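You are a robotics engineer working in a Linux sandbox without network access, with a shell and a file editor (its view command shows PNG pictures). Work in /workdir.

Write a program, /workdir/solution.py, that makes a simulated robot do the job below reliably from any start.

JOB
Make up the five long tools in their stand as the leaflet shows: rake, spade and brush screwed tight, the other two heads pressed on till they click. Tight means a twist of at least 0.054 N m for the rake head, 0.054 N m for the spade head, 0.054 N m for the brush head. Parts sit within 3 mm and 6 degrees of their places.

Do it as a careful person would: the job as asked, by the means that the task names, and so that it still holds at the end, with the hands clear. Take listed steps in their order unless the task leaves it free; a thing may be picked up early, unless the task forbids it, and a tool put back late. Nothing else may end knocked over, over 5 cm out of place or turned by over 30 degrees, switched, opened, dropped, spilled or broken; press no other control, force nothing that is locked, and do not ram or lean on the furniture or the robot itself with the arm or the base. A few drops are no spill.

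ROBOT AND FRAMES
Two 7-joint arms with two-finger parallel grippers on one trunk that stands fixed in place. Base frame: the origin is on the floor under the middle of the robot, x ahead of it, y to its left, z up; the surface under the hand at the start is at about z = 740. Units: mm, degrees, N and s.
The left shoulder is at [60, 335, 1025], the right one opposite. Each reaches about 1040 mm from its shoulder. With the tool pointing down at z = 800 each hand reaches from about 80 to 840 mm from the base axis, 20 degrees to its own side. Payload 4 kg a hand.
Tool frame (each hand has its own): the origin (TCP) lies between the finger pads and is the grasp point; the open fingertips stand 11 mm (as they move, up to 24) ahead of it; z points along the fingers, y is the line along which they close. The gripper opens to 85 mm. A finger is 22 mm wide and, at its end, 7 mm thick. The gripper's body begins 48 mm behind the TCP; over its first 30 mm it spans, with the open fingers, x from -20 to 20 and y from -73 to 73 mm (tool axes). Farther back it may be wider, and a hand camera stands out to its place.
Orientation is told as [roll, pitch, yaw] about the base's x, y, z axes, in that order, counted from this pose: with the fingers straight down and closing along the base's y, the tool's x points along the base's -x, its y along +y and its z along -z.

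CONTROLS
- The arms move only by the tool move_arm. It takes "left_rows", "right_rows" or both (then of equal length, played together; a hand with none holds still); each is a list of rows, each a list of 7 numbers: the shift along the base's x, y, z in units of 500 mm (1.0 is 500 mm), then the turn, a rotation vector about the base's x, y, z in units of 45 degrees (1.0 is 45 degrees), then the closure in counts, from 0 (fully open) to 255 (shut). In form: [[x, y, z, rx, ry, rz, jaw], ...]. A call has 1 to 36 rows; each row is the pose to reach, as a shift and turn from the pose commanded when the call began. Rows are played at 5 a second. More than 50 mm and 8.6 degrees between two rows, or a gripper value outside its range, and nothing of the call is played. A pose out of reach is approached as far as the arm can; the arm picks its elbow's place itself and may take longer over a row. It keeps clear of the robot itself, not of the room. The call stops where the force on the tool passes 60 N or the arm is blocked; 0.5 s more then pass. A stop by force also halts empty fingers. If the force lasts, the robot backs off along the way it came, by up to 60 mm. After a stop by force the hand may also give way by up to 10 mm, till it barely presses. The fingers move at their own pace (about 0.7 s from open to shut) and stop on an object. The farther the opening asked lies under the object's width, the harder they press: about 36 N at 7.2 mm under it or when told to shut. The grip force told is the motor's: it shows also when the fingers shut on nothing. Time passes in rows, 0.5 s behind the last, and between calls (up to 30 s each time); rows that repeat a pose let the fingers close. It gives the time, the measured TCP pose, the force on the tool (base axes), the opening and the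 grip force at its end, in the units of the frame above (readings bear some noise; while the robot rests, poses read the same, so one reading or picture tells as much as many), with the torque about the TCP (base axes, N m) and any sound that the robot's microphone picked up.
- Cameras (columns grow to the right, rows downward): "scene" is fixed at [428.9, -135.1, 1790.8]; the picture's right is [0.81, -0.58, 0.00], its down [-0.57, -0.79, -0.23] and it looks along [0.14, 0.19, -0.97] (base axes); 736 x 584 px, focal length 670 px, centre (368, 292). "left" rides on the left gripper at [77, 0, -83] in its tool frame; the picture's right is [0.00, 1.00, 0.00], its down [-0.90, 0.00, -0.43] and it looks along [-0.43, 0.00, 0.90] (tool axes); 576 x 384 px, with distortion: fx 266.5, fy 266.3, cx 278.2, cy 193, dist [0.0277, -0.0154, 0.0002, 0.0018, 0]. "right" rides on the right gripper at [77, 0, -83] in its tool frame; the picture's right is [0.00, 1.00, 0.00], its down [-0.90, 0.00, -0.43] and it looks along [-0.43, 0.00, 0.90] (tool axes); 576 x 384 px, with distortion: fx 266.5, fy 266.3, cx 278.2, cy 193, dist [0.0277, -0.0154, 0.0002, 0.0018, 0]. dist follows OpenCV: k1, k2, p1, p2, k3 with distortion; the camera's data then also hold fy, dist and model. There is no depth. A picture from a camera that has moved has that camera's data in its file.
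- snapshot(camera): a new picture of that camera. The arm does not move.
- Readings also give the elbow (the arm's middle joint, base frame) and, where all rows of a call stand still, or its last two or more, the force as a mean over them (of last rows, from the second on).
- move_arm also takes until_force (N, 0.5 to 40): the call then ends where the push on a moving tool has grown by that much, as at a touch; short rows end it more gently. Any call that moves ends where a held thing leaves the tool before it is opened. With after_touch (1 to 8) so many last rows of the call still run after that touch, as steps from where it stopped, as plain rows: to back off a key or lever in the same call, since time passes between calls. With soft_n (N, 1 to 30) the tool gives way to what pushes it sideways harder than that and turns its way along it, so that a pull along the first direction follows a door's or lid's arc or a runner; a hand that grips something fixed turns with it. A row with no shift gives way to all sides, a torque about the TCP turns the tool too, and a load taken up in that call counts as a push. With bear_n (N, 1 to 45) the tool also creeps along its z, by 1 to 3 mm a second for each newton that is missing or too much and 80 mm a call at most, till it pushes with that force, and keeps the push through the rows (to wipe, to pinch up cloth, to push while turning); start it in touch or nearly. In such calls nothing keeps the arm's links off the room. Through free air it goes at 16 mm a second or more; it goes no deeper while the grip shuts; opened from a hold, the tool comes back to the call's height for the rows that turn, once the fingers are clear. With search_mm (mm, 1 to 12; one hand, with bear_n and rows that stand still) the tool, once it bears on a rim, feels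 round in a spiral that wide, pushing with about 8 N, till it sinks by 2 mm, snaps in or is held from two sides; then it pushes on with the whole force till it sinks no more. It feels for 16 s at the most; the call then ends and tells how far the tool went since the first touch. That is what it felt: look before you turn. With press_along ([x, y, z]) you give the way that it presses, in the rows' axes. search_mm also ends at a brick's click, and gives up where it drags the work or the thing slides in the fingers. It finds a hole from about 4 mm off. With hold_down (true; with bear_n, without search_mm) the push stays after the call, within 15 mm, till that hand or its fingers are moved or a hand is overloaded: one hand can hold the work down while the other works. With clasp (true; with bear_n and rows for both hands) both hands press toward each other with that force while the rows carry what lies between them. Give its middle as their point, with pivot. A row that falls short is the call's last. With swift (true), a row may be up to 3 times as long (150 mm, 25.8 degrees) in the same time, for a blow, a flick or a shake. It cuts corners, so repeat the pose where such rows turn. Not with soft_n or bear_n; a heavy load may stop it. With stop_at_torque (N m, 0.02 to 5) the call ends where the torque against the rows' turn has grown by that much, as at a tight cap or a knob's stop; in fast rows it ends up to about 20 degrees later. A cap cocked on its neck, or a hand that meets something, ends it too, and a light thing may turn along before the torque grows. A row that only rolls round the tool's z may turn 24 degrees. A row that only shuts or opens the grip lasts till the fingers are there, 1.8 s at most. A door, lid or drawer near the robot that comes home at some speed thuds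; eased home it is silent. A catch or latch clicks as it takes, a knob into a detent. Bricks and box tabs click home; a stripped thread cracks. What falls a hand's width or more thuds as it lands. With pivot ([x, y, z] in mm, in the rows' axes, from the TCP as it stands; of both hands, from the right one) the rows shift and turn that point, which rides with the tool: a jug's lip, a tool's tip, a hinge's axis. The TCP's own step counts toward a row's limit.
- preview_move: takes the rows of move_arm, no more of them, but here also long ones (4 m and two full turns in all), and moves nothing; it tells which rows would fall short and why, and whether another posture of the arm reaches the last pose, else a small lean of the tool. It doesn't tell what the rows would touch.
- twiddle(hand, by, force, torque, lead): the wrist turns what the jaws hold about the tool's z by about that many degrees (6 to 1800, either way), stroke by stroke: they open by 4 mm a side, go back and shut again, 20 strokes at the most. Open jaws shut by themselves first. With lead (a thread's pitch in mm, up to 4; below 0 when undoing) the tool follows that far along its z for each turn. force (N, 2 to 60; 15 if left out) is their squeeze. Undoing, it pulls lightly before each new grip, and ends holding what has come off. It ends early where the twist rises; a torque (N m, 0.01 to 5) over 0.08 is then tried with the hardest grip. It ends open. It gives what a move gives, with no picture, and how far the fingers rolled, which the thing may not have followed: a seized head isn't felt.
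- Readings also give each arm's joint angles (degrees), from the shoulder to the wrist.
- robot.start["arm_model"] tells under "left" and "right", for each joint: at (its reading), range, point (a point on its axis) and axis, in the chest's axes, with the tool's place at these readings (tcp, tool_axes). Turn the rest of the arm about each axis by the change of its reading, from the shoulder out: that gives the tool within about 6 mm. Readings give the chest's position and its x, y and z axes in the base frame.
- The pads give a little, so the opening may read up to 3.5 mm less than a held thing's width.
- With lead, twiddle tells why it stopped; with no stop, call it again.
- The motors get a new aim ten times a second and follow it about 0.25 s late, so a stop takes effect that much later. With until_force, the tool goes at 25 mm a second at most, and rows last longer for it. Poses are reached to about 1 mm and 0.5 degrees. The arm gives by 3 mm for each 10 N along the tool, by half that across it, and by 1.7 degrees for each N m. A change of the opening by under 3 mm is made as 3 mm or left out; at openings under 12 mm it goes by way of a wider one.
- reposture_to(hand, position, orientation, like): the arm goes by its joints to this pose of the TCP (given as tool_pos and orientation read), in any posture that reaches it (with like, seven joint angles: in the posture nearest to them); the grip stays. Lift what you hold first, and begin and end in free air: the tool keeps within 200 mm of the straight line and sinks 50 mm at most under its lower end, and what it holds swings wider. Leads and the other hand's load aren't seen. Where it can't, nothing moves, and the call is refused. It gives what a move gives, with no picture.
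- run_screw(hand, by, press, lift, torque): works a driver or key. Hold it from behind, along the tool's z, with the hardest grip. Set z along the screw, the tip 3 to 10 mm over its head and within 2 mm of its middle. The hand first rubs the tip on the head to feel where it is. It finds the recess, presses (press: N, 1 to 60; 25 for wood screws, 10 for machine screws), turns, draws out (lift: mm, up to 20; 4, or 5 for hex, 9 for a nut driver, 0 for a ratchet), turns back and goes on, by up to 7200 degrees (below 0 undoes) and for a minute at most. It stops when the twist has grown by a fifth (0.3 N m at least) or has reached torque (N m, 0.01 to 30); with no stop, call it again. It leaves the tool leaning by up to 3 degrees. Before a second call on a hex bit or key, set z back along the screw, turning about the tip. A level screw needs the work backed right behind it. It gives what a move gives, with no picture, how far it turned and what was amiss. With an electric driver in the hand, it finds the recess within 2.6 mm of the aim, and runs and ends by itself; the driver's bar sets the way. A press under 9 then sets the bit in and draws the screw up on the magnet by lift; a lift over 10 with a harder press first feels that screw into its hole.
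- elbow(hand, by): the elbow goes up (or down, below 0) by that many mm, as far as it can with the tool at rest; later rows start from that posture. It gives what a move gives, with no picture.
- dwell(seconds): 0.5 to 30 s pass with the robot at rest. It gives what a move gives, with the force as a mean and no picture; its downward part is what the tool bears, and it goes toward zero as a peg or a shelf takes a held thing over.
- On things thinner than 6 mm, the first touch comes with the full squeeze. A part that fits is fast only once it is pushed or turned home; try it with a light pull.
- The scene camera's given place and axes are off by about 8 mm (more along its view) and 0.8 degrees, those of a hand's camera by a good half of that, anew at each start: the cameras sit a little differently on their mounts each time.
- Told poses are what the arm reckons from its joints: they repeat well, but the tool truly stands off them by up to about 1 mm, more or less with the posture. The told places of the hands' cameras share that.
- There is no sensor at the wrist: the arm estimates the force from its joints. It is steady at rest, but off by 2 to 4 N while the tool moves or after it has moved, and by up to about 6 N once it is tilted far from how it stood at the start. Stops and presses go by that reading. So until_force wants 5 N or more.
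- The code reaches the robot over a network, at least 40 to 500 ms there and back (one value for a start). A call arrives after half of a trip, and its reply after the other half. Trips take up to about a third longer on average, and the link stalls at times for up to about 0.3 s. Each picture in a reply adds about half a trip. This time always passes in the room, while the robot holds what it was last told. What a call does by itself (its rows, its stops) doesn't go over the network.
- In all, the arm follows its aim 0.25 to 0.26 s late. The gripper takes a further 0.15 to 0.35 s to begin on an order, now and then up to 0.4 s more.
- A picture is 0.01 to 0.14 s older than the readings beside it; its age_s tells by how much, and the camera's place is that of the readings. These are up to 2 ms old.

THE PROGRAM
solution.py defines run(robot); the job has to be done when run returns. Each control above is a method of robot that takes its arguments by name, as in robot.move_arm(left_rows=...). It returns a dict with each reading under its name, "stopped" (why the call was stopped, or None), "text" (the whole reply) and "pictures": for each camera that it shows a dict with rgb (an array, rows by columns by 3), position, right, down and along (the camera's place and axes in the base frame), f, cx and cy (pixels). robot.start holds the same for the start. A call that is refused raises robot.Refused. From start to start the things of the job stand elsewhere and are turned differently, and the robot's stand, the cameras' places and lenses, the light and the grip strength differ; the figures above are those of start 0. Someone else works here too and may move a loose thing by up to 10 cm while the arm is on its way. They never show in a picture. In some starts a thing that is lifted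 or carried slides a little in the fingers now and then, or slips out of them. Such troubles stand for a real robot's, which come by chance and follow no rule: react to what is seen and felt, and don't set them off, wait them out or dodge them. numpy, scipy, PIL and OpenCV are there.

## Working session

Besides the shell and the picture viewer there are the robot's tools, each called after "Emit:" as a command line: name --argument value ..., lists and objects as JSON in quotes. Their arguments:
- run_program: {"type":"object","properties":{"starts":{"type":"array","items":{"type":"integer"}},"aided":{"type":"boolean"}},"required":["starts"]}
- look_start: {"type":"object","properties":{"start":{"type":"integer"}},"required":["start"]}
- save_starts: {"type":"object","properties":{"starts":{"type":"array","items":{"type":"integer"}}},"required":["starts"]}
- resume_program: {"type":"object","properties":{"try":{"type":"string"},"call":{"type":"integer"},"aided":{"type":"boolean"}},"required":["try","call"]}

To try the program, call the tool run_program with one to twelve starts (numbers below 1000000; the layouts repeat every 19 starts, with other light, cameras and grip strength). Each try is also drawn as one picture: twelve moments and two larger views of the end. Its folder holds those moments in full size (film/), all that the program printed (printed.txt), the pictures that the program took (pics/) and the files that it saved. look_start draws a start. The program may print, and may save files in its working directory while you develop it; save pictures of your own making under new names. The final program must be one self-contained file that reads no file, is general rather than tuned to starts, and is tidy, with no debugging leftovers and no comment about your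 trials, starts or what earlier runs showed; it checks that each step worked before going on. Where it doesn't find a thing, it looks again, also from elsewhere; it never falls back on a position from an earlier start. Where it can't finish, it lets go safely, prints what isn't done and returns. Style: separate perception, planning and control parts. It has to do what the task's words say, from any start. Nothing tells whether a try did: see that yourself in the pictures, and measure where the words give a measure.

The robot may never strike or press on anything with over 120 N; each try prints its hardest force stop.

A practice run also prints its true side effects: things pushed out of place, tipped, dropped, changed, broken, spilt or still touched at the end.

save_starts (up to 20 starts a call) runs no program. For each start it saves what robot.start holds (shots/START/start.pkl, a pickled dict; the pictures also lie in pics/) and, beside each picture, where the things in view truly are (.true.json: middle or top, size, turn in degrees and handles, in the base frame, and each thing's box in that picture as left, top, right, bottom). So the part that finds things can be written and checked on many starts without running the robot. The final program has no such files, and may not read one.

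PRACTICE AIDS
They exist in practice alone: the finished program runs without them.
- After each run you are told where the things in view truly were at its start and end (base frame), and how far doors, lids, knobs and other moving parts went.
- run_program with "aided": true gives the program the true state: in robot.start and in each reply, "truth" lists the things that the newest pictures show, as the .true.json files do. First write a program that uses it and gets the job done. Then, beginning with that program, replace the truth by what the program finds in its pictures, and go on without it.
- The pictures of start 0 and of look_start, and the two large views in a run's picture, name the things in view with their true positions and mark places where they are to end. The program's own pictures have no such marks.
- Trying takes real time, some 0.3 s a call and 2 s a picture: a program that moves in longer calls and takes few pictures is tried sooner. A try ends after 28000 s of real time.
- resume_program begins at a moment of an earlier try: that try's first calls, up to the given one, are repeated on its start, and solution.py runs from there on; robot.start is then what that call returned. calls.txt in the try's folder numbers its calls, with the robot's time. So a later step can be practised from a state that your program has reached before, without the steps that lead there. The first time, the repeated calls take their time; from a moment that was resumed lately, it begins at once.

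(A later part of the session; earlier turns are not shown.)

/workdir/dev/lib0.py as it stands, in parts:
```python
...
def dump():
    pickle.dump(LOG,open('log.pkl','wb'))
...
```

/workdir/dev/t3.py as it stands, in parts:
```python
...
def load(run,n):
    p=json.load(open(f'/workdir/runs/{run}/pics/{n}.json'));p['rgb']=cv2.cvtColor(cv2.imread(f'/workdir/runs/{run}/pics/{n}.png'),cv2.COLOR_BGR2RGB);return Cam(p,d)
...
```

View /workdir/dev/o0.png

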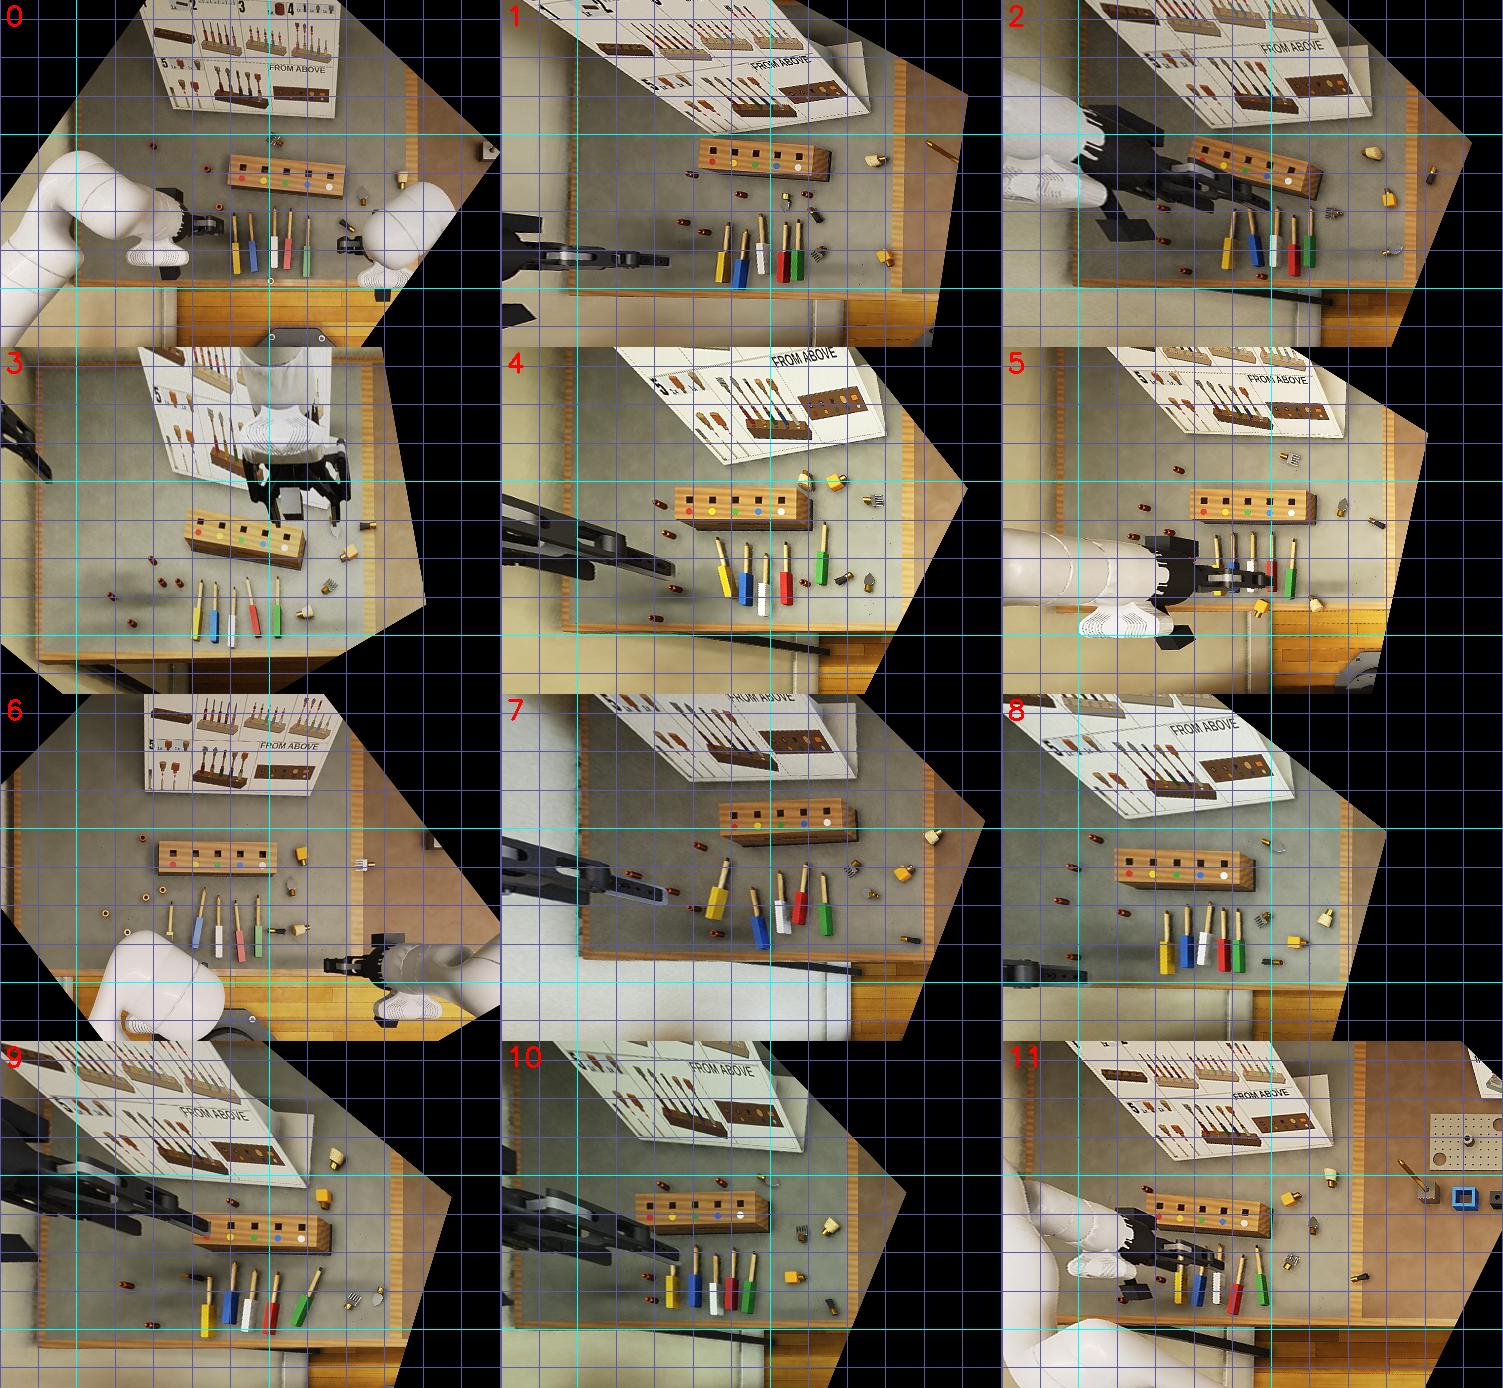

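View /workdir/dev/o1.png

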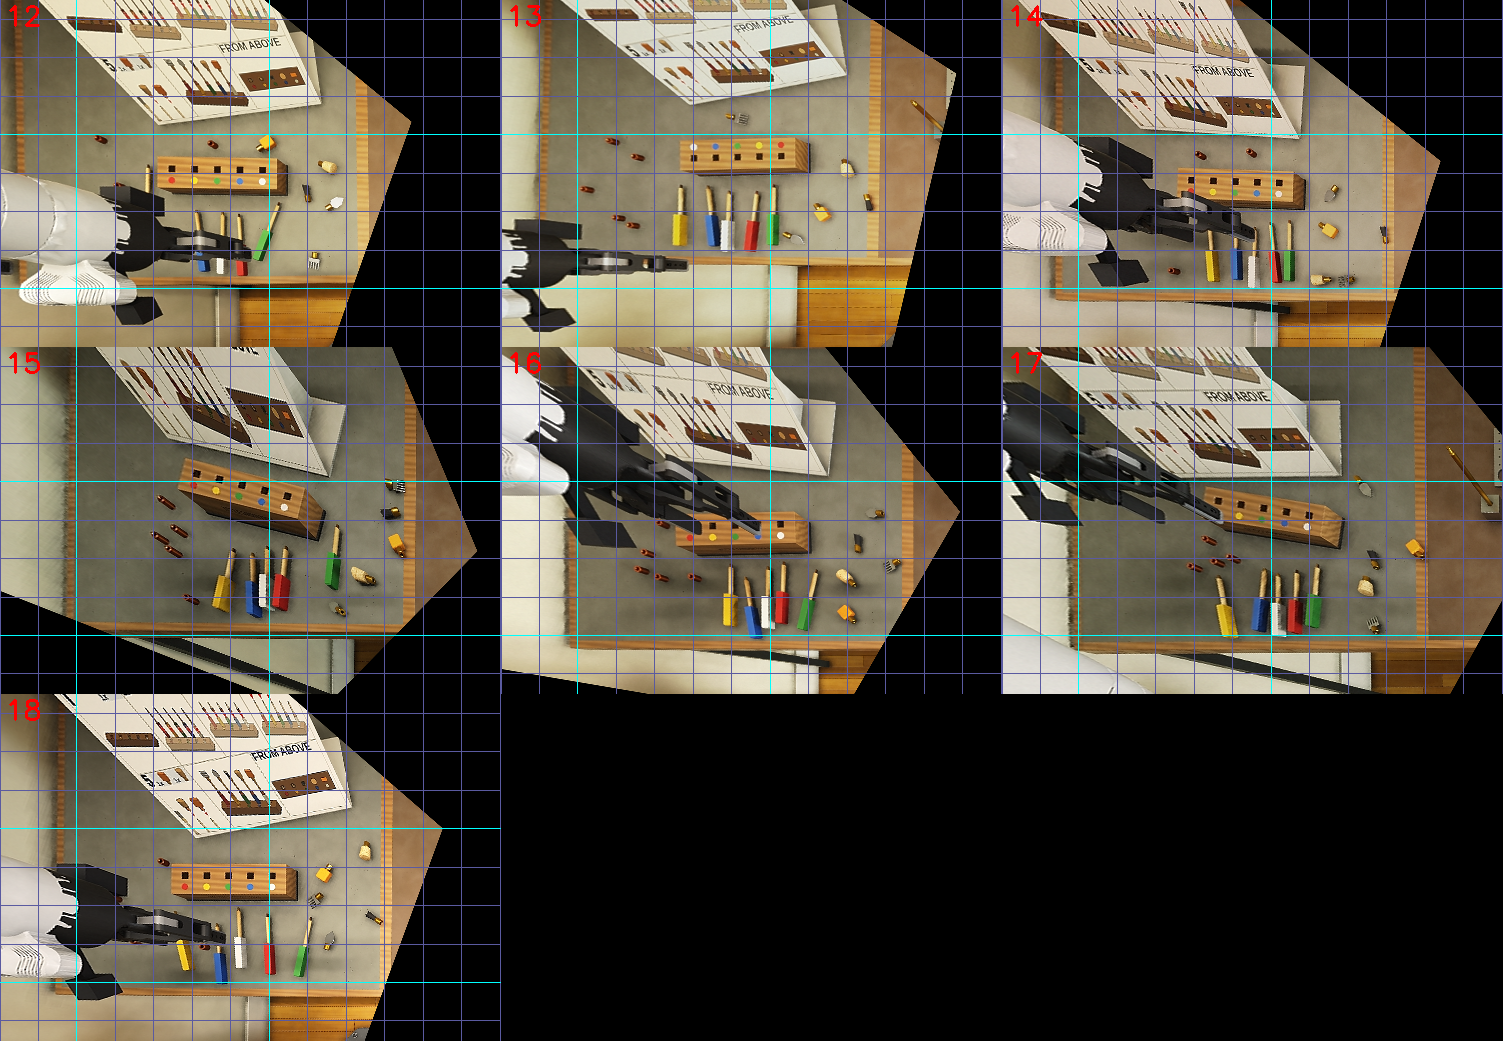

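```bash
cd /workdir; python3 dev/kin.py; python3 - <<'EOF'
import pickle,numpy as np
for s in range(19):
    st=pickle.load(open(f'shots/{s}/start.pkl','rb'))
    print(s,st['chest position'],st['left_tool_pos'],st['left_orientation'],st['left_joint angles'],st['right_tool_pos'],st['right_joint angles'])
EOF
```

```text
left
[  60.1  328.7 2069.4]
[[-1. -0.  0.]
 [ 0. -1. -0.]
 [ 0. -0.  1.]]
[[  60.1  330.   896.4]
 [  60.1  335.4 1024.8]
 [  60.1  341.8 1235.1]
 [  60.1  335.4 1445.6]
 [  60.2  329.  1654. ]
 [  60.1  328.8 1759.9]
 [  60.1  328.7 1927.4]]
[[ 0.  0. -1.]
 [-0.  1.  0.]
 [-0. -0.  1.]
 [ 0.  1.  0.]
 [ 0.  0.  1.]
 [ 0.  1.  0.]
 [ 0. -0.  1.]]
right
[  60.  -328.7 2069.4]
[[-1. -0. -0.]
 [ 0. -1.  0.]
 [-0.  0.  1.]]
[[  60.1 -330.   896.4]
 [  60.1 -335.3 1024.8]
 [  60.2 -341.8 1235.2]
 [  60.1 -335.3 1445.6]
 [  60.1 -329.  1654. ]
 [  60.1 -328.8 1759.9]
 [  60.1 -328.7 1927.4]]
[[ 0.  0.  1.]
 [ 0.  1.  0.]
 [-0. -0. -1.]
 [ 0.  1.  0.]
 [ 0. -0. -1.]
 [ 0.  1. -0.]
 [ 0. -0. -1.]]
[807.90625579  20.15424257 966.88382394]
[ 583.15709242 -316.78188772  754.02098557]
0 [  60.1  328.7 2069.4] [  60.1  335.4 1024.8]
1 [  60.1  328.5 2069.6] [  60.   335.2 1024.9]
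2 [  60.   328.7 2069.4] [  60.   335.4 1024.8]
3 [  59.9  328.8 2069.3] [  60.1  335.3 1024.6]
4 [  60.   328.8 2069.4] [  59.8  335.5 1024.8]
5 [  59.9  328.7 2069.5] [  60.   335.4 1024.9]
6 [  60.   328.6 2069.4] [  60.   335.3 1024.7]
7 [  60.3  328.7 2069.4] [  60.2  335.5 1024.8]
8 [  59.8  328.6 2069.4] [  59.9  335.4 1024.8]
9 [  60.2  328.5 2069.5] [  60.2  335.3 1024.8]
10 [  59.8  328.7 2069.5] [  59.9  335.5 1024.8]
11 [  59.9  328.6 2069.6] [  59.9  335.3 1025. ]
12 [  59.9  328.5 2069.4] [  60.   335.4 1024.7]
13 [  60.   328.7 2069.6] [  59.9  335.4 1024.9]
14 [  60.1  328.7 2069.4] [  60.1  335.3 1024.8]
15 [  60.   328.7 2069.5] [  60.   335.5 1024.8]
16 [  60.1  328.6 2069.6] [  60.   335.4 1025. ]
17 [  60.1  328.7 2069.5] [  60.   335.5 1024.9]
18 [  60.   328.5 2069.3] [  60.   335.3 1024.7]
0 [0.1, 0.0, 1024.8] [529.1, 124.2, 1023.9] [0.0, 0.0, 0.0] [4.8, 32.9, -34.0, 71.1, 17.9, 81.1, 142.8] [493.9, -227.4, 1020.2] [-23.3, 31.4, -59.7, 85.3, 27.2, 78.9, 142.0]
1 [-0.0, -0.1, 1024.9] [485.1, 244.8, 1047.2] [-0.2, -0.1, 0.0] [-13.2, 21.1, -35.1, 84.3, 12.0, 78.3, 157.5] [439.2, -137.7, 1056.2] [-0.5, 20.3, -39.0, 84.6, 12.8, 79.5, 140.7]
2 [0.0, -0.0, 1024.8] [511.1, 186.1, 1033.8] [0.0, 0.0, -0.1] [-11.0, 30.7, -48.4, 78.0, 22.8, 81.2, 143.2] [495.7, -223.5, 1010.8] [-23.0, 32.7, -60.6, 85.9, 28.8, 78.1, 140.3]
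3 [0.1, 0.0, 1024.6] [499.6, 311.7, 1068.5] [0.0, -0.1, 0.0] [-38.1, 33.1, -71.2, 79.3, 31.2, 88.8, 149.5] [437.9, -140.4, 1051.9] [-0.2, 20.0, -37.9, 85.5, 12.3, 78.8, 141.7]
4 [-0.1, 0.2, 1024.8] [497.4, 217.4, 1028.3] [0.0, 0.1, 0.0] [-7.0, 24.0, -32.0, 83.3, 12.8, 76.5, 154.2] [403.8, -220.2, 1091.4] [-37.2, 19.5, -74.8, 89.5, 18.9, 85.4, 141.8]
5 [-0.0, 0.0, 1024.9] [468.0, 275.2, 1069.3] [0.0, 0.0, -0.2] [136.8, -44.8, 80.4, 87.5, 44.6, 98.6, 128.4] [524.7, -141.8, 1003.0] [-0.2, 33.3, -38.7, 76.3, 20.5, 77.4, 141.7]
6 [0.0, -0.1, 1024.7] [451.5, 304.4, 1091.9] [0.1, -0.2, 0.2] [-46.4, 30.3, -82.7, 84.3, 30.2, 91.1, 145.3] [456.6, -58.9, 1014.2] [24.5, 25.8, -15.3, 80.0, 6.8, 75.0, 139.8]
7 [0.2, 0.1, 1024.8] [529.3, 120.0, 999.5] [0.1, -0.1, 0.0] [4.9, 34.1, -34.3, 73.9, 19.0, 77.5, 141.4] [485.0, -244.6, 1076.3] [-29.1, 30.7, -68.8, 79.3, 28.4, 88.8, 142.7]
8 [-0.2, 0.0, 1024.8] [446.4, 310.8, 1066.2] [0.0, -0.1, 0.1] [-48.6, 31.4, -83.5, 89.2, 31.3, 87.2, 144.5] [373.2, -48.6, 1095.8] [41.9, 14.9, 0.2, 79.9, -0.1, 85.3, 138.2]
9 [0.2, -0.1, 1024.8] [526.8, 134.3, 1025.4] [0.0, 0.0, 0.0] [0.9, 33.2, -39.4, 72.2, 20.6, 81.5, 141.5] [498.9, -214.8, 1039.8] [-14.9, 27.2, -47.0, 81.1, 19.9, 80.2, 147.8]
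10 [-0.1, 0.1, 1024.8] [503.7, 389.6, 1017.7] [0.0, 0.0, 0.1] [16.6, 22.3, 35.6, 87.5, -13.2, 74.5, -159.5] [450.1, -91.7, 1057.6] [16.2, 22.2, -22.8, 78.4, 8.5, 81.0, 141.2]
11 [-0.1, -0.0, 1025.0] [463.3, 284.0, 1071.6] [0.0, 0.0, 0.0] [-34.5, 22.8, -60.2, 85.2, 19.7, 83.4, 154.0] [444.6, -117.2, 1092.5] [7.2, 20.4, -32.3, 76.1, 10.7, 86.4, 141.4]
12 [-0.0, -0.0, 1024.7] [418.1, 191.4, 1083.1] [0.0, 0.0, 0.0] [3.3, 11.3, -21.9, 87.9, 4.2, 81.6, 154.5] [435.8, -148.4, 1073.4] [-4.4, 19.4, -42.6, 83.3, 13.1, 82.2, 141.6]
13 [-0.1, -0.0, 1024.9] [438.9, 321.1, 1052.4] [-0.1, -0.1, 0.1] [-51.3, 39.0, -93.7, 92.5, 38.9, 90.3, 136.8] [444.9, -116.7, 1062.4] [4.2, 21.9, -36.8, 80.8, 13.1, 81.5, 139.1]
14 [0.1, -0.0, 1024.8] [502.9, 205.3, 1038.2] [0.0, 0.0, 0.0] [-6.2, 25.0, -33.9, 80.4, 13.9, 78.7, 152.1] [414.6, -199.4, 1082.7] [-30.1, 21.9, -71.7, 88.1, 20.9, 85.0, 137.9]
15 [0.0, 0.1, 1024.8] [523.5, 145.0, 1023.8] [0.0, 0.0, 0.0] [0.4, 31.7, -37.2, 74.1, 18.8, 80.2, 143.5] [491.6, -231.7, 1042.2] [-26.2, 32.3, -65.8, 82.8, 29.4, 83.5, 140.5]
16 [-0.0, 0.0, 1025.0] [510.8, 185.5, 1010.7] [0.0, 0.0, 0.0] [-8.3, 30.1, -42.7, 81.3, 20.5, 76.5, 144.8] [502.4, -207.6, 1002.3] [-16.0, 31.0, -50.8, 85.1, 24.3, 75.4, 143.1]
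17 [-0.0, 0.1, 1024.9] [511.7, 182.5, 1023.1] [0.0, 0.0, 0.0] [-10.6, 31.5, -48.5, 79.1, 23.4, 79.7, 142.2] [455.6, -296.5, 1048.2] [-44.2, 32.0, -79.4, 90.0, 31.5, 84.3, 143.1]
18 [-0.0, -0.1, 1024.7] [410.8, 205.3, 1079.3] [0.0, 0.0, -0.3] [-11.8, 11.5, -38.3, 90.1, 7.2, 80.8, 153.1] [444.1, -119.8, 1057.5] [3.9, 21.7, -36.5, 81.9, 12.9, 80.5, 139.5]
```

```bash
mkdir -p /workdir/src; cd /workdir; cat > src/a_geom.py <<'EOF'
"""Makes up the five long tools in their stand: handles, ferrules, screw-on heads, press-on heads.

The file has four parts: geometry and the parts' sizes, perception, planning, and control.
Lengths are in mm, angles in degrees, forces in N, all in the robot's base frame unless said otherwise.
"""
from dataclasses import dataclass, field, replace

import cv2
import numpy as np
from scipy import ndimage
from scipy.optimize import least_squares
from scipy.spatial.transform import Rotation

# ======================================================================================================
# Geometry
# ======================================================================================================

X, Y, Z = np.eye(3)
FINGERS_DOWN = np.diag([-1.0, 1.0, -1.0])


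def unit(v):
    v = np.asarray(v, float)
    return v / np.linalg.norm(v, axis=-1, keepdims=True)


def heading(deg):
    return np.array([np.cos(np.radians(deg)), np.sin(np.radians(deg)), 0.0])


def bearing(v):
    return float(np.degrees(np.arctan2(v[1], v[0])))


def wrap(deg):
    return (deg + 180.0) % 360.0 - 180.0


def turn(axis, deg):
    return Rotation.from_rotvec(np.radians(deg) * unit(axis)).as_matrix()


def from_rpy(rpy):
    return Rotation.from_euler("xyz", rpy, degrees=True).as_matrix() @ FINGERS_DOWN


def to_rpy(R):
    return Rotation.from_matrix(R @ FINGERS_DOWN).as_euler("xyz", degrees=True)


def tool_axes(camera_side, lean=0.0, roll=0.0):
    """Fingers down with the camera towards the bearing `camera_side`; `lean` swings the fingers that way too."""
    return from_rpy([0.0, lean, camera_side + 180.0]) @ turn(X, roll)


@dataclass(frozen=True, eq=False)
class Pose:
    p: np.ndarray
    R: np.ndarray

    def shifted(self, d):
        return Pose(self.p + d, self.R)

    def turned(self, R, about=None):
        about = self.p if about is None else about
        return Pose(about + R @ (self.p - about), R @ self.R)

    def world(self, local):
        return self.p + np.asarray(local, float) @ self.R.T

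    def local(self, world):
        return (np.asarray(world, float) - self.p) @ self.R

    def way_to(self, other):
        """The shift and the rotation vector (degrees) that lead to the other pose."""
        return other.p - self.p, Rotation.from_matrix(other.R @ self.R.T).as_rotvec(degrees=True)
EOF
cat > src/kin.py <<'EOF'


def spin(axis, rad):
    """Rotation matrices about one axis, for an array of angles."""
    k = np.array([[0, -axis[2], axis[1]], [axis[2], 0, -axis[0]], [-axis[1], axis[0], 0]])
    rad = np.asarray(rad)[..., None, None]
    return np.eye(3) + np.sin(rad) * k + (1 - np.cos(rad)) * (k @ k)


class Chain:
    """Kinematics of one arm, which points straight up when all joints are at zero."""

    def __init__(self, model, chest):
        self.low, self.high = np.array(model["range"], float).T
        self.points, self.axes = np.array(model["point"]) + chest, unit(model["axis"])
        self.tcp, self.tool = np.array(model["tcp"]) + chest, np.array(model["tool_axes"]).T
        self.tcp, self.tool, self.points, self.axes = self.forward(-np.array(model["at"], float))
        self.signs = np.sign(self.axes.sum(axis=1))
        self.shoulder = self.points[1]
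        self.upper, self.fore, self.hand = np.diff([*self.points[1::2, 2], self.tcp[2]])

    def forward(self, q):
        """Tool place, tool axes, joint points and joint axes, for one posture or an array of them."""
        q = np.radians(q)
        R, t = np.broadcast_to(np.eye(3), q.shape[:-1] + (3, 3)), np.zeros(q.shape[:-1] + (3,))
        points, axes = [], []
        for i in range(7):
            points.append(R @ self.points[i] + t)
            axes.append(R @ self.axes[i])
            R = R @ spin(self.axes[i], q[..., i])
            t = points[-1] - R @ self.points[i]
        return R @ self.tcp + t, R @ self.tool, np.stack(points, -2), np.stack(axes, -2)

    def stretch(self, pose):
        """How much farther the wrist could still get from the shoulder."""
        return self.upper + self.fore - np.linalg.norm(pose.p - self.hand * pose.R[:, 2] - self.shoulder)

    def slack(self, q):
        return np.minimum(q - self.low, self.high - q).min(axis=-1)

    def postures(self, pose, swivels=np.radians(np.arange(-100, 101, 10))):
        """Rough postures for a pose: the elbow at each swivel, the wrist bent either way."""
        wrist = pose.p - self.hand * pose.R[:, 2]
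        d = np.linalg.norm(wrist - self.shoulder)
        along = (self.upper ** 2 - self.fore ** 2 + d * d) / (2 * d)
        if abs(along) >= self.upper:
            return np.empty((0, 7))
        n = (wrist - self.shoulder) / d
        up = unit(Z - n * n[2])
        ring = np.outer(np.cos(swivels), up) + np.outer(np.sin(swivels), np.cross(n, up))
        upper = n * along + ring * np.sqrt(self.upper ** 2 - along ** 2)
        R, angles = np.eye(3), []
        for link in (upper, n * d - upper):
            v = unit(np.einsum("...ji,...j->...i", R, link))
            angles += [np.arctan2(v[:, 1], v[:, 0]), np.arccos(v[:, 2])]
            R = R @ spin(Z, angles[-2]) @ spin(Y, angles[-1])
        M = R.transpose(0, 2, 1) @ pose.R @ self.tool.T
        q = [np.stack(angles + [np.arctan2(s * M[:, 1, 2], s * M[:, 0, 2]), s * np.arccos(M[:, 2, 2].clip(-1, 1)),
                                np.arctan2(s * M[:, 2, 1], -s * M[:, 2, 0])], 1) for s in (1, -1)]
        return np.degrees(np.concatenate(q)) * self.signs

    def settle(self, q, pose, rounds=12):
        """The postures nearest to q that reach the pose, and whether each got there."""
        q = np.array(q, float)
        for _ in range(rounds):
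            p, R, points, axes = self.forward(q)
            twist = Rotation.from_matrix(pose.R @ np.swapaxes(R, -1, -2)).as_rotvec()
            error = np.concatenate([pose.p - p, 300 * twist], -1)
            if np.abs(error).max() < 0.05:
                break
            J = np.concatenate([np.cross(axes, p[..., None, :] - points), 300 * axes], -1)
            weights = np.linalg.solve(np.swapaxes(J, -1, -2) @ J + 25 * np.eye(6), error[..., None])
            q = q + np.degrees((J @ weights)[..., 0]).clip(-20, 20)
        return q, np.abs(error).max(axis=-1) < 1.0
EOF
cat src/a_geom.py src/kin.py > dev/t4.py; cat >> dev/t4.py <<'EOF'
import pickle,time
np.set_printoptions(linewidth=200,suppress=True,precision=1)
st=pickle.load(open('/workdir/shots/0/start.pkl','rb'))
C={s:Chain(st['arm_model'][s],np.array(st['chest position'])) for s in('left','right')}
c=C['right'];print(c.signs,c.upper,c.fore,c.hand,c.tool)
for pose in (Pose(np.array([620,0,820.]),tool_axes(0,78)),Pose(np.array([500,0,766.]),tool_axes(0,-12))):
    t=time.time();q=c.postures(pose);t1=time.time();q2,ok=c.settle(q,pose);t2=time.time()
    p,R,P,A=c.forward(q2)
    for a,b,o,e,s in zip(q,q2,ok,P[:,3],c.slack(q2)): print(b,o,np.abs(a-b).max().round(1),e,s.round())
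    print(t1-t,t2-t1)
EOF
python3 dev/t4.py
```

```text
[ 1.  1. -1.  1. -1.  1. -1.] 420.76549558692955 314.3784973123054 309.5007530113601 [[-1. -0. -0.]
 [ 0. -1.  0.]
 [-0.  0.  1.]]
[  99.   109.    84.7  109.5 -148.6   17.5   40. ] True 2.5 [  9.1  62.6 881.6] 17.0
[  97.6  102.    77.4  109.5 -176.9   14.7   73.7] True 2.4 [ 16.3  78.1 931.3] -2.0
[ 95.3  95.1  70.1 109.4 153.6  16.9 108.8] True 2.3 [ 31.3  87.7 981.2] 21.0
[ 92.2  88.8  62.7 109.3 136.5  22.6 131.3] True 2.2 [  52.7   90.8 1027.9] 36.0
[ 88.6  83.2  55.3 109.1 128.2  29.3 144.8] True 2.1 [  78.7   88.1 1069.2] 30.0
[ 84.2  78.3  47.6 109.  124.2  36.4 154.2] True 1.9 [ 108.9   80.1 1105.7] 21.0
[ 79.1  73.9  39.3 108.8 122.5  43.9 161.7] True 1.8 [ 143.2   66.9 1137.5] 13.0
[ 73.2  70.3  30.3 108.6 122.2  51.5 168.1] True 1.6 [ 180.7   48.6 1163.3] 7.0
[ 66.6  67.7  20.6 108.4 122.9  59.1 173.9] True 1.3 [ 220.2   25.9 1182.3] 1.0
[  59.5   66.2   10.5  108.1  124.4   66.6 -180.5] True 1.0 [ 260.4   -0.7 1193.5] -6.0
[  52.1   65.9    0.2  107.8  126.7   74.  -174.9] True 0.8 [ 300.1  -30.2 1196.8] 0.0
[  44.8   66.8  -10.1  107.5  129.7   81.1 -169.2] True 0.7 [ 338.   -61.8 1191.9] 6.0
[  37.8   68.8  -20.1  107.3  133.4   87.9 -163.2] True 0.6 [ 373.   -94.6 1178.9] 12.0
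[  31.4   71.9  -29.6  107.   137.9   94.3 -156.8] True 0.7 [ 403.9 -127.4 1158.4] 18.0
[  25.7   75.9  -38.6  106.8  143.1  100.1 -149.8] True 0.9 [ 429.8 -159.2 1130.9] 17.0
[  20.9   80.7  -46.9  106.7  149.1  105.2 -142.2] True 1.0 [ 450.  -189.2 1097.3] 12.0
[  16.8   86.1  -54.8  106.5  155.9  109.5 -134. ] True 1.1 [ 464.  -216.5 1058.8] 8.0
[  13.5   91.9  -62.2  106.4  163.5  112.7 -125. ] True 1.1 [ 471.2 -240.2 1016.3] 4.0
[  11.    98.1  -69.4  106.4  171.7  114.8 -115.5] True 1.2 [ 471.6 -259.7  971.2] 2.0
[   9.3  104.6  -76.5  106.3  180.3  115.7 -105.6] True 1.1 [ 465.2 -274.4  924.7] -5.0
[   8.3  111.2  -83.5  106.3 -171.1  115.2  -95.7] True 1.1 [ 452.1 -283.9  878.4] 2.0
[  99.   108.9   84.7  109.5   31.5  -17.4 -140. ] True 2.4 [  9.1  62.8 882.3] 17.0
[  97.5  101.9   77.5  109.5    3.2  -14.7 -106.2] True 2.4 [ 16.4  78.3 932. ] 24.0
[ 95.2  95.   70.1 109.4 -26.3 -17.  -71.2] True 2.4 [ 31.5  87.8 982. ] 31.0
[ 92.2  88.7  62.7 109.4 -43.4 -22.7 -48.7] True 2.3 [  53.1   90.8 1028.7] 36.0
[ 88.5  83.1  55.3 109.2 -51.6 -29.4 -35.2] True 2.2 [  79.1   88.1 1069.8] 36.0
[ 84.2  78.2  47.6 109.1 -55.6 -36.5 -25.9] True 2.1 [ 109.2   80.  1106.1] 36.0
[ 79.1  73.9  39.3 108.9 -57.4 -43.9 -18.5] True 1.9 [ 143.4   66.8 1137.7] 36.0
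[ 73.2  70.3  30.3 108.7 -57.7 -51.5 -12.1] True 1.7 [ 180.9   48.5 1163.5] 36.0
[ 66.6  67.7  20.6 108.5 -57.  -59.1  -6.2] True 1.4 [ 220.4   25.8 1182.3] 37.0
[ 59.5  66.2  10.6 108.2 -55.5 -66.7  -0.6] True 1.1 [ 260.6   -0.8 1193.6] 37.0
[ 52.1  65.9   0.2 107.9 -53.2 -74.1   5. ] True 0.9 [ 300.3  -30.3 1196.8] 37.0
[ 44.7  66.8 -10.1 107.6 -50.2 -81.2  10.7] True 0.7 [ 338.2  -62.  1191.8] 36.0
[ 37.8  68.8 -20.1 107.4 -46.5 -88.   16.7] True 0.7 [ 373.2  -94.7 1178.8] 29.0
[ 31.4  71.9 -29.6 107.1 -42.1 -94.3  23.1] True 0.7 [ 404.1 -127.6 1158.2] 23.0
[  25.7   76.   -38.6  106.9  -36.9 -100.1   30.1] True 0.9 [ 430.  -159.5 1130.7] 17.0
[  20.8   80.7  -46.9  106.7  -30.9 -105.2   37.7] True 1.1 [ 450.2 -189.5 1097.1] 12.0
[  16.8   86.1  -54.8  106.6  -24.  -109.5   46. ] True 1.1 [ 464.1 -216.7 1058.5] 7.0
[  13.5   92.   -62.2  106.5  -16.5 -112.8   55. ] True 1.2 [ 471.3 -240.4 1015.9] 4.0
[  11.    98.2  -69.4  106.4   -8.2 -114.9   64.5] True 1.2 [ 471.6 -259.9  970.8] 2.0
[   9.2  104.7  -76.4  106.3    0.3 -115.7   74.4] True 1.2 [ 465.1 -274.6  924.3] 1.0
[   8.3  111.3  -83.5  106.3    9.  -115.2   84.3] True 1.2 [ 451.9 -284.   878. ] 2.0
0.0003654956817626953 0.001981019973754883
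[ 63.9  90.4 101.6  72.  -92.3 112.8   8.2] True 2.5 [ 257.2   41.9 1015.6] 4.0
[ 64.3  85.3  92.8  72.  -84.7 106.    8.3] True 2.6 [ 253.2   43.1 1052.5] 11.0
[ 63.9  80.3  84.   72.  -77.4  99.3   7.4] True 2.5 [ 252.9   38.6 1089.3] 18.0
[ 62.7  75.4  75.   72.  -70.1  92.7   5.7] True 2.5 [ 256.2   28.8 1124.8] 24.0
[ 60.8  70.8  65.7  71.9 -62.5  86.5   3.1] True 2.4 [ 263.1   13.9 1157.9] 30.0
[ 57.9  66.5  56.   71.7 -54.7  80.7  -0.3] True 2.2 [ 273.2   -5.5 1187.5] 36.0
[ 54.2  62.9  45.7  71.5 -46.4  75.5  -4.6] True 2.0 [ 286.1  -28.7 1212.6] 41.0
[ 49.7  59.9  34.9  71.3 -37.5  71.1  -9.7] True 1.8 [ 301.5  -54.9 1232.5] 46.0
[ 44.6  57.8  23.6  71.  -28.   67.5 -15.6] True 1.5 [ 318.8  -83.3 1246.8] 50.0
[ 38.9  56.6  11.9  70.7 -17.9  64.9 -22.2] True 1.2 [ 337.5 -112.9 1255. ] 52.0
[ 33.1  56.5  -0.   70.3  -7.3  63.5 -29.2] True 0.8 [ 357.  -142.9 1257.1] 54.0
[ 27.3  57.3 -11.8  70.    3.5  63.2 -36.5] True 0.5 [ 376.7 -172.5 1252.9] 54.0
[ 22.   59.1 -23.4  69.7  14.3  64.2 -43.7] True 0.5 [ 396.1 -200.7 1242.8] 53.0
[ 17.3  61.8 -34.5  69.4  24.8  66.4 -50.5] True 0.6 [ 414.5 -226.7 1226.9] 51.0
[ 13.3  65.1 -45.1  69.2  34.8  69.5 -56.6] True 0.8 [ 431.4 -249.8 1205.9] 47.0
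[ 10.1  69.  -55.1  69.   44.1  73.6 -61.9] True 1.0 [ 446.4 -269.2 1180.4] 43.0
[  7.8  73.3 -64.6  68.9  52.9  78.3 -66.4] True 1.1 [ 459.  -284.5 1151.2] 39.0
[  6.2  77.9 -73.7  68.8  61.1  83.6 -70. ] True 1.1 [ 468.9 -295.3 1119.1] 33.0
[  5.5  82.6 -82.6  68.7  68.9  89.4 -72.9] True 1.1 [ 475.7 -301.2 1085.1] 28.0
[  5.4  87.4 -91.4  68.7  76.5  95.4 -75. ] True 1.0 [ 479.4 -302.1 1050.1] 22.0
[   6.1   92.2 -100.1   68.8   84.   101.7  -76.3] True 1.0 [ 479.8 -298.  1015.2] 15.0
[  63.9   90.4  101.6   71.9   87.7 -112.8 -171.9] True 2.4 [ 257.2   41.9 1015.7] 3.0
[  64.3   85.3   92.8   71.9   95.3 -106.  -171.8] True 2.4 [ 253.2   43.1 1052.5] 3.0
[  63.9   80.3   84.    71.9  102.6  -99.3 -172.7] True 2.4 [ 252.9   38.6 1089.3] 2.0
[  62.8   75.4   75.    71.9  109.9  -92.8 -174.4] True 2.4 [ 256.2   28.8 1124.8] 1.0
[  60.8   70.8   65.7   71.8  117.4  -86.6 -177. ] True 2.3 [ 263.    13.9 1157.8] -2.0
[ 57.9  66.5  56.   71.6 125.3 -80.8 179.6] True 2.1 [ 273.1   -5.4 1187.3] -5.0
[ 54.3  62.9  45.7  71.4 133.6 -75.6 175.3] True 2.0 [ 286.   -28.5 1212.4] -0.0
[ 49.8  59.9  34.9  71.2 142.5 -71.1 170.3] True 1.7 [ 301.4  -54.7 1232.4] 5.0
[ 44.6  57.8  23.6  70.9 152.  -67.5 164.4] True 1.4 [ 318.7  -83.  1246.7] 11.0
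[ 39.   56.7  11.9  70.6 162.1 -64.9 157.8] True 1.1 [ 337.3 -112.6 1255. ] 13.0
[ 33.1  56.5  -0.   70.3 172.7 -63.5 150.7] True 0.8 [ 356.8 -142.6 1257.1] 2.0
[  27.4   57.3  -11.8   70.  -176.5  -63.3  143.4] True 0.5 [ 376.5 -172.2 1253. ] -1.0
[  22.    59.1  -23.4   69.7 -165.7  -64.2  136.2] True 0.5 [ 395.9 -200.4 1242.9] 9.0
[  17.3   61.8  -34.5   69.4 -155.2  -66.4  129.5] True 0.6 [ 414.3 -226.5 1227.1] 20.0
[  13.3   65.1  -45.1   69.2 -145.3  -69.5  123.4] True 0.8 [ 431.3 -249.6 1206.1] 30.0
[  10.1   69.   -55.1   69.1 -135.9  -73.5  118.1] True 1.0 [ 446.3 -269.1 1180.6] 39.0
[   7.8   73.3  -64.6   68.9 -127.1  -78.3  113.6] True 1.0 [ 458.9 -284.4 1151.4] 39.0
[   6.3   77.9  -73.8   68.9 -118.9  -83.6  109.9] True 1.1 [ 468.8 -295.2 1119.3] 33.0
[   5.5   82.6  -82.6   68.8 -111.1  -89.3  107. ] True 1.1 [ 475.7 -301.2 1085.3] 28.0
[   5.4   87.4  -91.4   68.8 -103.5  -95.4  104.9] True 1.0 [ 479.4 -302.2 1050.3] 22.0
[   6.1   92.2 -100.2   68.9  -96.1 -101.7  103.6] True 1.0 [ 479.8 -298.1 1015.3] 15.0
0.00026798248291015625 0.0015480518341064453
```

```bash
cd /workdir; cat src/a_geom.py src/kin.py > solution.py; cat >> solution.py <<'EOF'
import pickle
np.set_printoptions(linewidth=200,suppress=True,precision=1)
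def run(robot):
    st=robot.start
    C={s:Chain(st['arm_model'][s],np.array(st['chest position'])) for s in('left','right')}
    state={'r':st}
    def best(side,pose,branch=None):
        c=C[side]; q=c.postures(pose); q,ok=c.settle(q,pose); P=c.forward(q)[2]
        cost=-np.minimum(c.slack(q),30)+np.abs(q[:,2])*0.2+1000*(P[:,3,1]>380)+1000*~ok
        if branch: cost+=1000*(np.sign(q[:,5])!=branch)
        return q[np.argmin(cost)]
    def go(side,pose,branch=None):
        q=best(side,pose,branch); q0=np.array(state['r'][side+'_joint angles'])
        path=C[side].forward(q0+np.linspace(0,1,30)[:,None]*(q-q0))[0]
        t0=state['r']['time_s']
        try:
            r=robot.reposture_to(hand=side,position=pose.p.tolist(),orientation=to_rpy(pose.R).tolist(),like=q.tolist())
        except robot.Refused as e:
            print('refused',e,q0,q,path.min(0),path.max(0)); return
        state['r']=r
        print(side,'want',q,'got',np.array(r[side+'_joint angles']),'dq max',np.abs(q-q0).max(),'dt',round(r['time_s']-t0,1),'perr',np.array(r[side+'_tool_pos'])-pose.p,'path z',path[:,2].min().round())
        print('    ',[l for l in r['text'].split('\n') if not l.startswith(('time','left_','right_','chest'))])
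    def looking(cam,target,fingers):
        a=unit(np.array(target,float)-cam); down=unit(np.array(fingers,float)-a*(a@np.array(fingers,float))); right=np.cross(down,a)
        M=np.array([[0,1,0],unit([-0.9,0,-0.43]),unit([-0.43,0,0.9])]).T
        R=np.array([right,down,a]).T@M.T
        return Pose(np.array(cam,float)-R@[77,0,-83],R)
    LOG=[]
    def snap(tag):
        r=robot.snapshot(camera='left'); LOG.append((tag,state['r'],r['pictures']['left']))
    def jaw(side,j):
        state['r']=robot.move_arm(**{side+'_rows':[[0,0,0,0,0,0,j]]*2})
    go('left',Pose(np.array([500,250,1050.]),tool_axes(0,0)))
    go('right',Pose(np.array([500,-150,950.]),tool_axes(0,0)))
    go('right',Pose(np.array([500,-100,800.]),tool_axes(0,-12)))
    go('right',Pose(np.array([500,-100,900.]),tool_axes(0,-12)))
    go('right',Pose(np.array([620,-100,950.]),tool_axes(0,78)),-1)
    go('right',Pose(np.array([680,-100,900.]),tool_axes(0,90)),-1)
    go('left',looking([600,130,915],[600,-100,915],[0,0,-1]))
    for j in (0,200,255):
        jaw('right',j); snap('side%d'%j)
    go('right',Pose(np.array([680,-100,900.]),tool_axes(0,90)@turn(Z,90)),-1)
    for j in (0,140,200,255):
        jaw('right',j); snap('top%d'%j)
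    go('right',Pose(np.array([680,-100,900.]),tool_axes(0,90)@turn(Z,-90)),-1)
    snap('bottom')
    go('right',Pose(np.array([680,-100,900.]),tool_axes(0,90)),-1)
    go('left',looking([480,170,940],[480,-100,940],[0,0,-1]))
    snap('back')
    pickle.dump(LOG,open('log.pkl','wb'))
EOF
```

```text
(no output)
```

Emit:
run_program --starts '[0]' --aided true

```text
start 0: the program ran to its end; ended at 67 s after 27 calls; force stops 0; side effects: none; picture: runs/016_start0/film.png
truly, at the start (base frame, mm): tool stand middle [697.0, -33.0, 761.0], turned -96.0 degrees; red tool handle middle [540.0, -37.0, 748.0], turned -94.0 degrees; ferrule middle [721.0, 176.0, 747.0], turned -27.0 degrees; yellow tool handle middle [529.0, 101.0, 748.0], turned -86.0 degrees; ferrule middle [782.0, 318.0, 747.0], turned -53.0 degrees; green tool handle middle [520.0, -84.0, 748.0], turned -92.0 degrees; ferrule middle [431.0, 9.0, 747.0], turned -123.0 degrees; blue tool handle middle [533.0, 58.0, 748.0], turned -85.0 degrees; ferrule middle [622.0, 143.0, 747.0], turned -64.0 degrees; white tool handle middle [545.0, 0.0, 748.0], turned -90.0 degrees; ferrule middle [553.0, 227.0, 747.0], turned 42.0 degrees; rake head middle [797.0, -1.0, 745.0], turned 146.0 degrees; spade head middle [652.0, -228.0, 745.0], turned 94.0 degrees; brush head middle [572.0, -188.0, 747.0], turned 147.0 degrees; tamper head middle [689.0, -328.0, 751.0], turned 179.0 degrees; wiper head middle [544.0, -318.0, 748.0], turned 98.0 degrees
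truly, at the end (base frame, mm): tool stand middle [697.0, -33.0, 761.0], turned -96.0 degrees; red tool handle middle [540.0, -37.0, 748.0], turned -94.0 degrees; ferrule middle [721.0, 176.0, 747.0], turned -27.0 degrees; yellow tool handle middle [529.0, 101.0, 748.0], turned -86.0 degrees; ferrule middle [782.0, 318.0, 747.0], turned -53.0 degrees; green tool handle middle [520.0, -84.0, 748.0], turned -92.0 degrees; ferrule middle [431.0, 9.0, 747.0], turned -123.0 degrees; blue tool handle middle [533.0, 58.0, 748.0], turned -85.0 degrees; ferrule middle [622.0, 143.0, 747.0], turned -64.0 degrees; white tool handle middle [545.0, 0.0, 748.0], turned -90.0 degrees; ferrule middle [553.0, 227.0, 747.0], turned 42.0 degrees; rake head middle [797.0, -1.0, 745.0], turned 146.0 degrees; spade head middle [652.0, -228.0, 745.0], turned 94.0 degrees; brush head middle [572.0, -188.0, 747.0], turned 147.0 degrees; tamper head middle [689.0, -328.0, 751.0], turned 179.0 degrees; wiper head middle [544.0, -318.0, 748.0], turned 98.0 degrees
left want [ 10.3  19.3   0.2  82.2  -0.1  78.5 -10.1] got [ 10.9  19.2   0.8  82.4  -0.1  78.4 -10. ] dq max 152.88462201822395 dt 8.5 perr [-0.3 -0.5  0. ] path z 1024.0
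     []
right want [ 22.1  27.3   0.1  88.9  -0.   63.7 -22.1] got [ 21.5  27.4  -0.7  88.9   0.1  63.6 -22.1] dq max 164.07530923824552 dt 9.1 perr [ 0.3  0.2 -0.2] path z 950.0
     []
right want [ 24.4  48.2   0.   81.9  -5.7  61.  -21.2] got [ 24.2  48.2  -0.5  82.   -5.1  60.8 -21.6] dq max 20.798728526217474 dt 1.9 perr [-0.2  0.4 -0.7] path z 800.0
     []
right want [ 24.4  40.5   0.1  76.3  -5.2  74.2 -22.5] got [ 24.3  40.3  -0.4  76.5  -4.7  73.9 -22.8] dq max 13.408137715373229 dt 1.6 perr [0.1 0.3 0.5] path z 800.0
     []
right want [ 41.8  44.5   0.2 126.4 -43.3 -71.2   6.2] got [ 42.9  44.5   1.6 126.4 -43.4 -70.5   5.7] dq max 145.0867047678306 dt 8.1 perr [-0.4  0.4 -0.1] path z 826.0
     []
solution.py:188: UserWarning: Gimbal lock detected. Setting third angle to zero since it is not possible to uniquely determine all angles.
  go('right',Pose(np.array([680,-100,900.]),tool_axes(0,90)),-1)
right want [ 36.6  63.2   0.3 114.9 -36.5 -88.3   0.9] got [ 37.4  63.3   1.5 114.9 -36.7 -87.7  -0.1] dq max 18.742739587976395 dt 1.8 perr [ 0.2 -0.4 -0.7] path z 900.0
     []
refused it found no way there; nothing moved [10.8 19.2  0.8 82.3 -0.1 78.4 -9.9] [  -1.7   88.8   -8.6   69.1   84.8 -106.2  -23.4] [500.   -1.7 873.2] [ 896.9  281.7 1050. ]
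right want [ 36.6  63.2   0.3 114.9 -36.5 -88.3 -89.1] got [ 36.   63.2  -0.5 114.8 -36.3 -88.6 -88.6] dq max 89.0105593067602 dt 5.7 perr [ 0.2 -0.3  0.3] path z 900.0
     []
right want [ 36.6  63.2   0.3 114.9 -36.5 -88.3  90.9] got [ 38.5  63.2   2.9 114.9 -37.4 -86.9  89. ] dq max 179.46834077757202 dt 10.1 perr [ 0.1 -0.6 -0.1] path z 900.0
     []
solution.py:197: UserWarning: Gimbal lock detected. Setting third angle to zero since it is not possible to uniquely determine all angles.
  go('right',Pose(np.array([680,-100,900.]),tool_axes(0,90)),-1)
right want [ 36.6  63.2   0.3 114.9 -36.5 -88.3   0.9] got [ 37.2  63.1   1.1 114.8 -36.7 -87.7   0.4] dq max 88.1197939382098 dt 5.7 perr [0.2 0.  0. ] path z 900.0
     []
refused it found no way there; nothing moved [10.8 19.2  0.8 82.3 -0.1 78.4 -9.9] [  -1.4   81.5    0.4   97.8   91.1 -116.    -0.8] [480.   25.4 823.4] [ 818.5  305.4 1050. ]
```

```bash
cd /workdir; cut -c1-400 runs/016_start0/printed.txt
```

```text
left want [ 10.3  19.3   0.2  82.2  -0.1  78.5 -10.1] got [ 10.9  19.2   0.8  82.4  -0.1  78.4 -10. ] dq max 152.88462201822395 dt 8.5 perr [-0.3 -0.5  0. ] path z 1024.0
     []
right want [ 22.1  27.3   0.1  88.9  -0.   63.7 -22.1] got [ 21.5  27.4  -0.7  88.9   0.1  63.6 -22.1] dq max 164.07530923824552 dt 9.1 perr [ 0.3  0.2 -0.2] path z 950.0
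     []
right want [ 24.4  48.2   0.   81.9  -5.7  61.  -21.2] got [ 24.2  48.2  -0.5  82.   -5.1  60.8 -21.6] dq max 20.798728526217474 dt 1.9 perr [-0.2  0.4 -0.7] path z 800.0
     []
right want [ 24.4  40.5   0.1  76.3  -5.2  74.2 -22.5] got [ 24.3  40.3  -0.4  76.5  -4.7  73.9 -22.8] dq max 13.408137715373229 dt 1.6 perr [0.1 0.3 0.5] path z 800.0
     []
right want [ 41.8  44.5   0.2 126.4 -43.3 -71.2   6.2] got [ 42.9  44.5   1.6 126.4 -43.4 -70.5   5.7] dq max 145.0867047678306 dt 8.1 perr [-0.4  0.4 -0.1] path z 826.0
     []
solution.py:188: UserWarning: Gimbal lock detected. Setting third angle to zero since it is not possible to uniquely determine all angles.
  go('right',Pose(np.array([680,-100,900.]),tool_axes(0,90)),-1)
right want [ 36.6  63.2   0.3 114.9 -36.5 -88.3   0.9] got [ 37.4  63.3   1.5 114.9 -36.7 -87.7  -0.1] dq max 18.742739587976395 dt 1.8 perr [ 0.2 -0.4 -0.7] path z 900.0
     []
refused it found no way there; nothing moved [10.8 19.2  0.8 82.3 -0.1 78.4 -9.9] [  -1.7   88.8   -8.6   69.1   84.8 -106.2  -23.4] [500.   -1.7 873.2] [ 896.9  281.7 1050. ]
right want [ 36.6  63.2   0.3 114.9 -36.5 -88.3 -89.1] got [ 36.   63.2  -0.5 114.8 -36.3 -88.6 -88.6] dq max 89.0105593067602 dt 5.7 perr [ 0.2 -0.3  0.3] path z 900.0
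     []
right want [ 36.6  63.2   0.3 114.9 -36.5 -88.3  90.9] got [ 38.5  63.2   2.9 114.9 -37.4 -86.9  89. ] dq max 179.46834077757202 dt 10.1 perr [ 0.1 -0.6 -0.1] path z 900.0
     []
solution.py:197: UserWarning: Gimbal lock detected. Setting third angle to zero since it is not possible to uniquely determine all angles.
  go('right',Pose(np.array([680,-100,900.]),tool_axes(0,90)),-1)
right want [ 36.6  63.2   0.3 114.9 -36.5 -88.3   0.9] got [ 37.2  63.1   1.1 114.8 -36.7 -87.7   0.4] dq max 88.1197939382098 dt 5.7 perr [0.2 0.  0. ] path z 900.0
     []
refused it found no way there; nothing moved [10.8 19.2  0.8 82.3 -0.1 78.4 -9.9] [  -1.4   81.5    0.4   97.8   91.1 -116.    -0.8] [480.   25.4 823.4] [ 818.5  305.4 1050. ]
```

```bash
cd /workdir; python3 - <<'EOF'
s=open('solution.py').read()
a=s.index("        path=C[side].forward"); b=s.index("    def looking")
s=s[:a]+'''        c=C[side]; n=int(np.ceil(np.abs(q-q0).max()/45)); p0=c.forward(q0)[0]
        for k in range(1,n+1):
            qk=q0+(q-q0)*k/n; P=Pose(p0+(pose.p-p0)*k/n,c.forward(qk)[1]); qk,ok=c.settle(qk,P)
            try:
                r=robot.reposture_to(hand=side,position=P.p.tolist(),orientation=to_rpy(P.R).tolist(),like=qk.tolist())
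            except robot.Refused as e:
                print('refused',e,q0,qk); return
            state['r']=r
            print(side,ok,'want',qk,'got',np.array(r[side+'_joint angles']),r['time_s'],'perr',np.array(r[side+'_tool_pos'])-P.p)
'''+s[b:]
s=s.replace("    go('right',Pose(np.array([500,-100,800.]),tool_axes(0,-12)))\n","").replace("looking([600,130,915],[600,-100,915],[0,0,-1])","looking([600,130,915],[600,-100,915],[-.3,0,-1])").replace("[480,170,940],[480,-100,940],[0,0,-1]","[520,170,940],[500,-100,940],[-.5,0,-1]")
open('solution.py','w').write(s)
EOF
```

```text
(no output)
```

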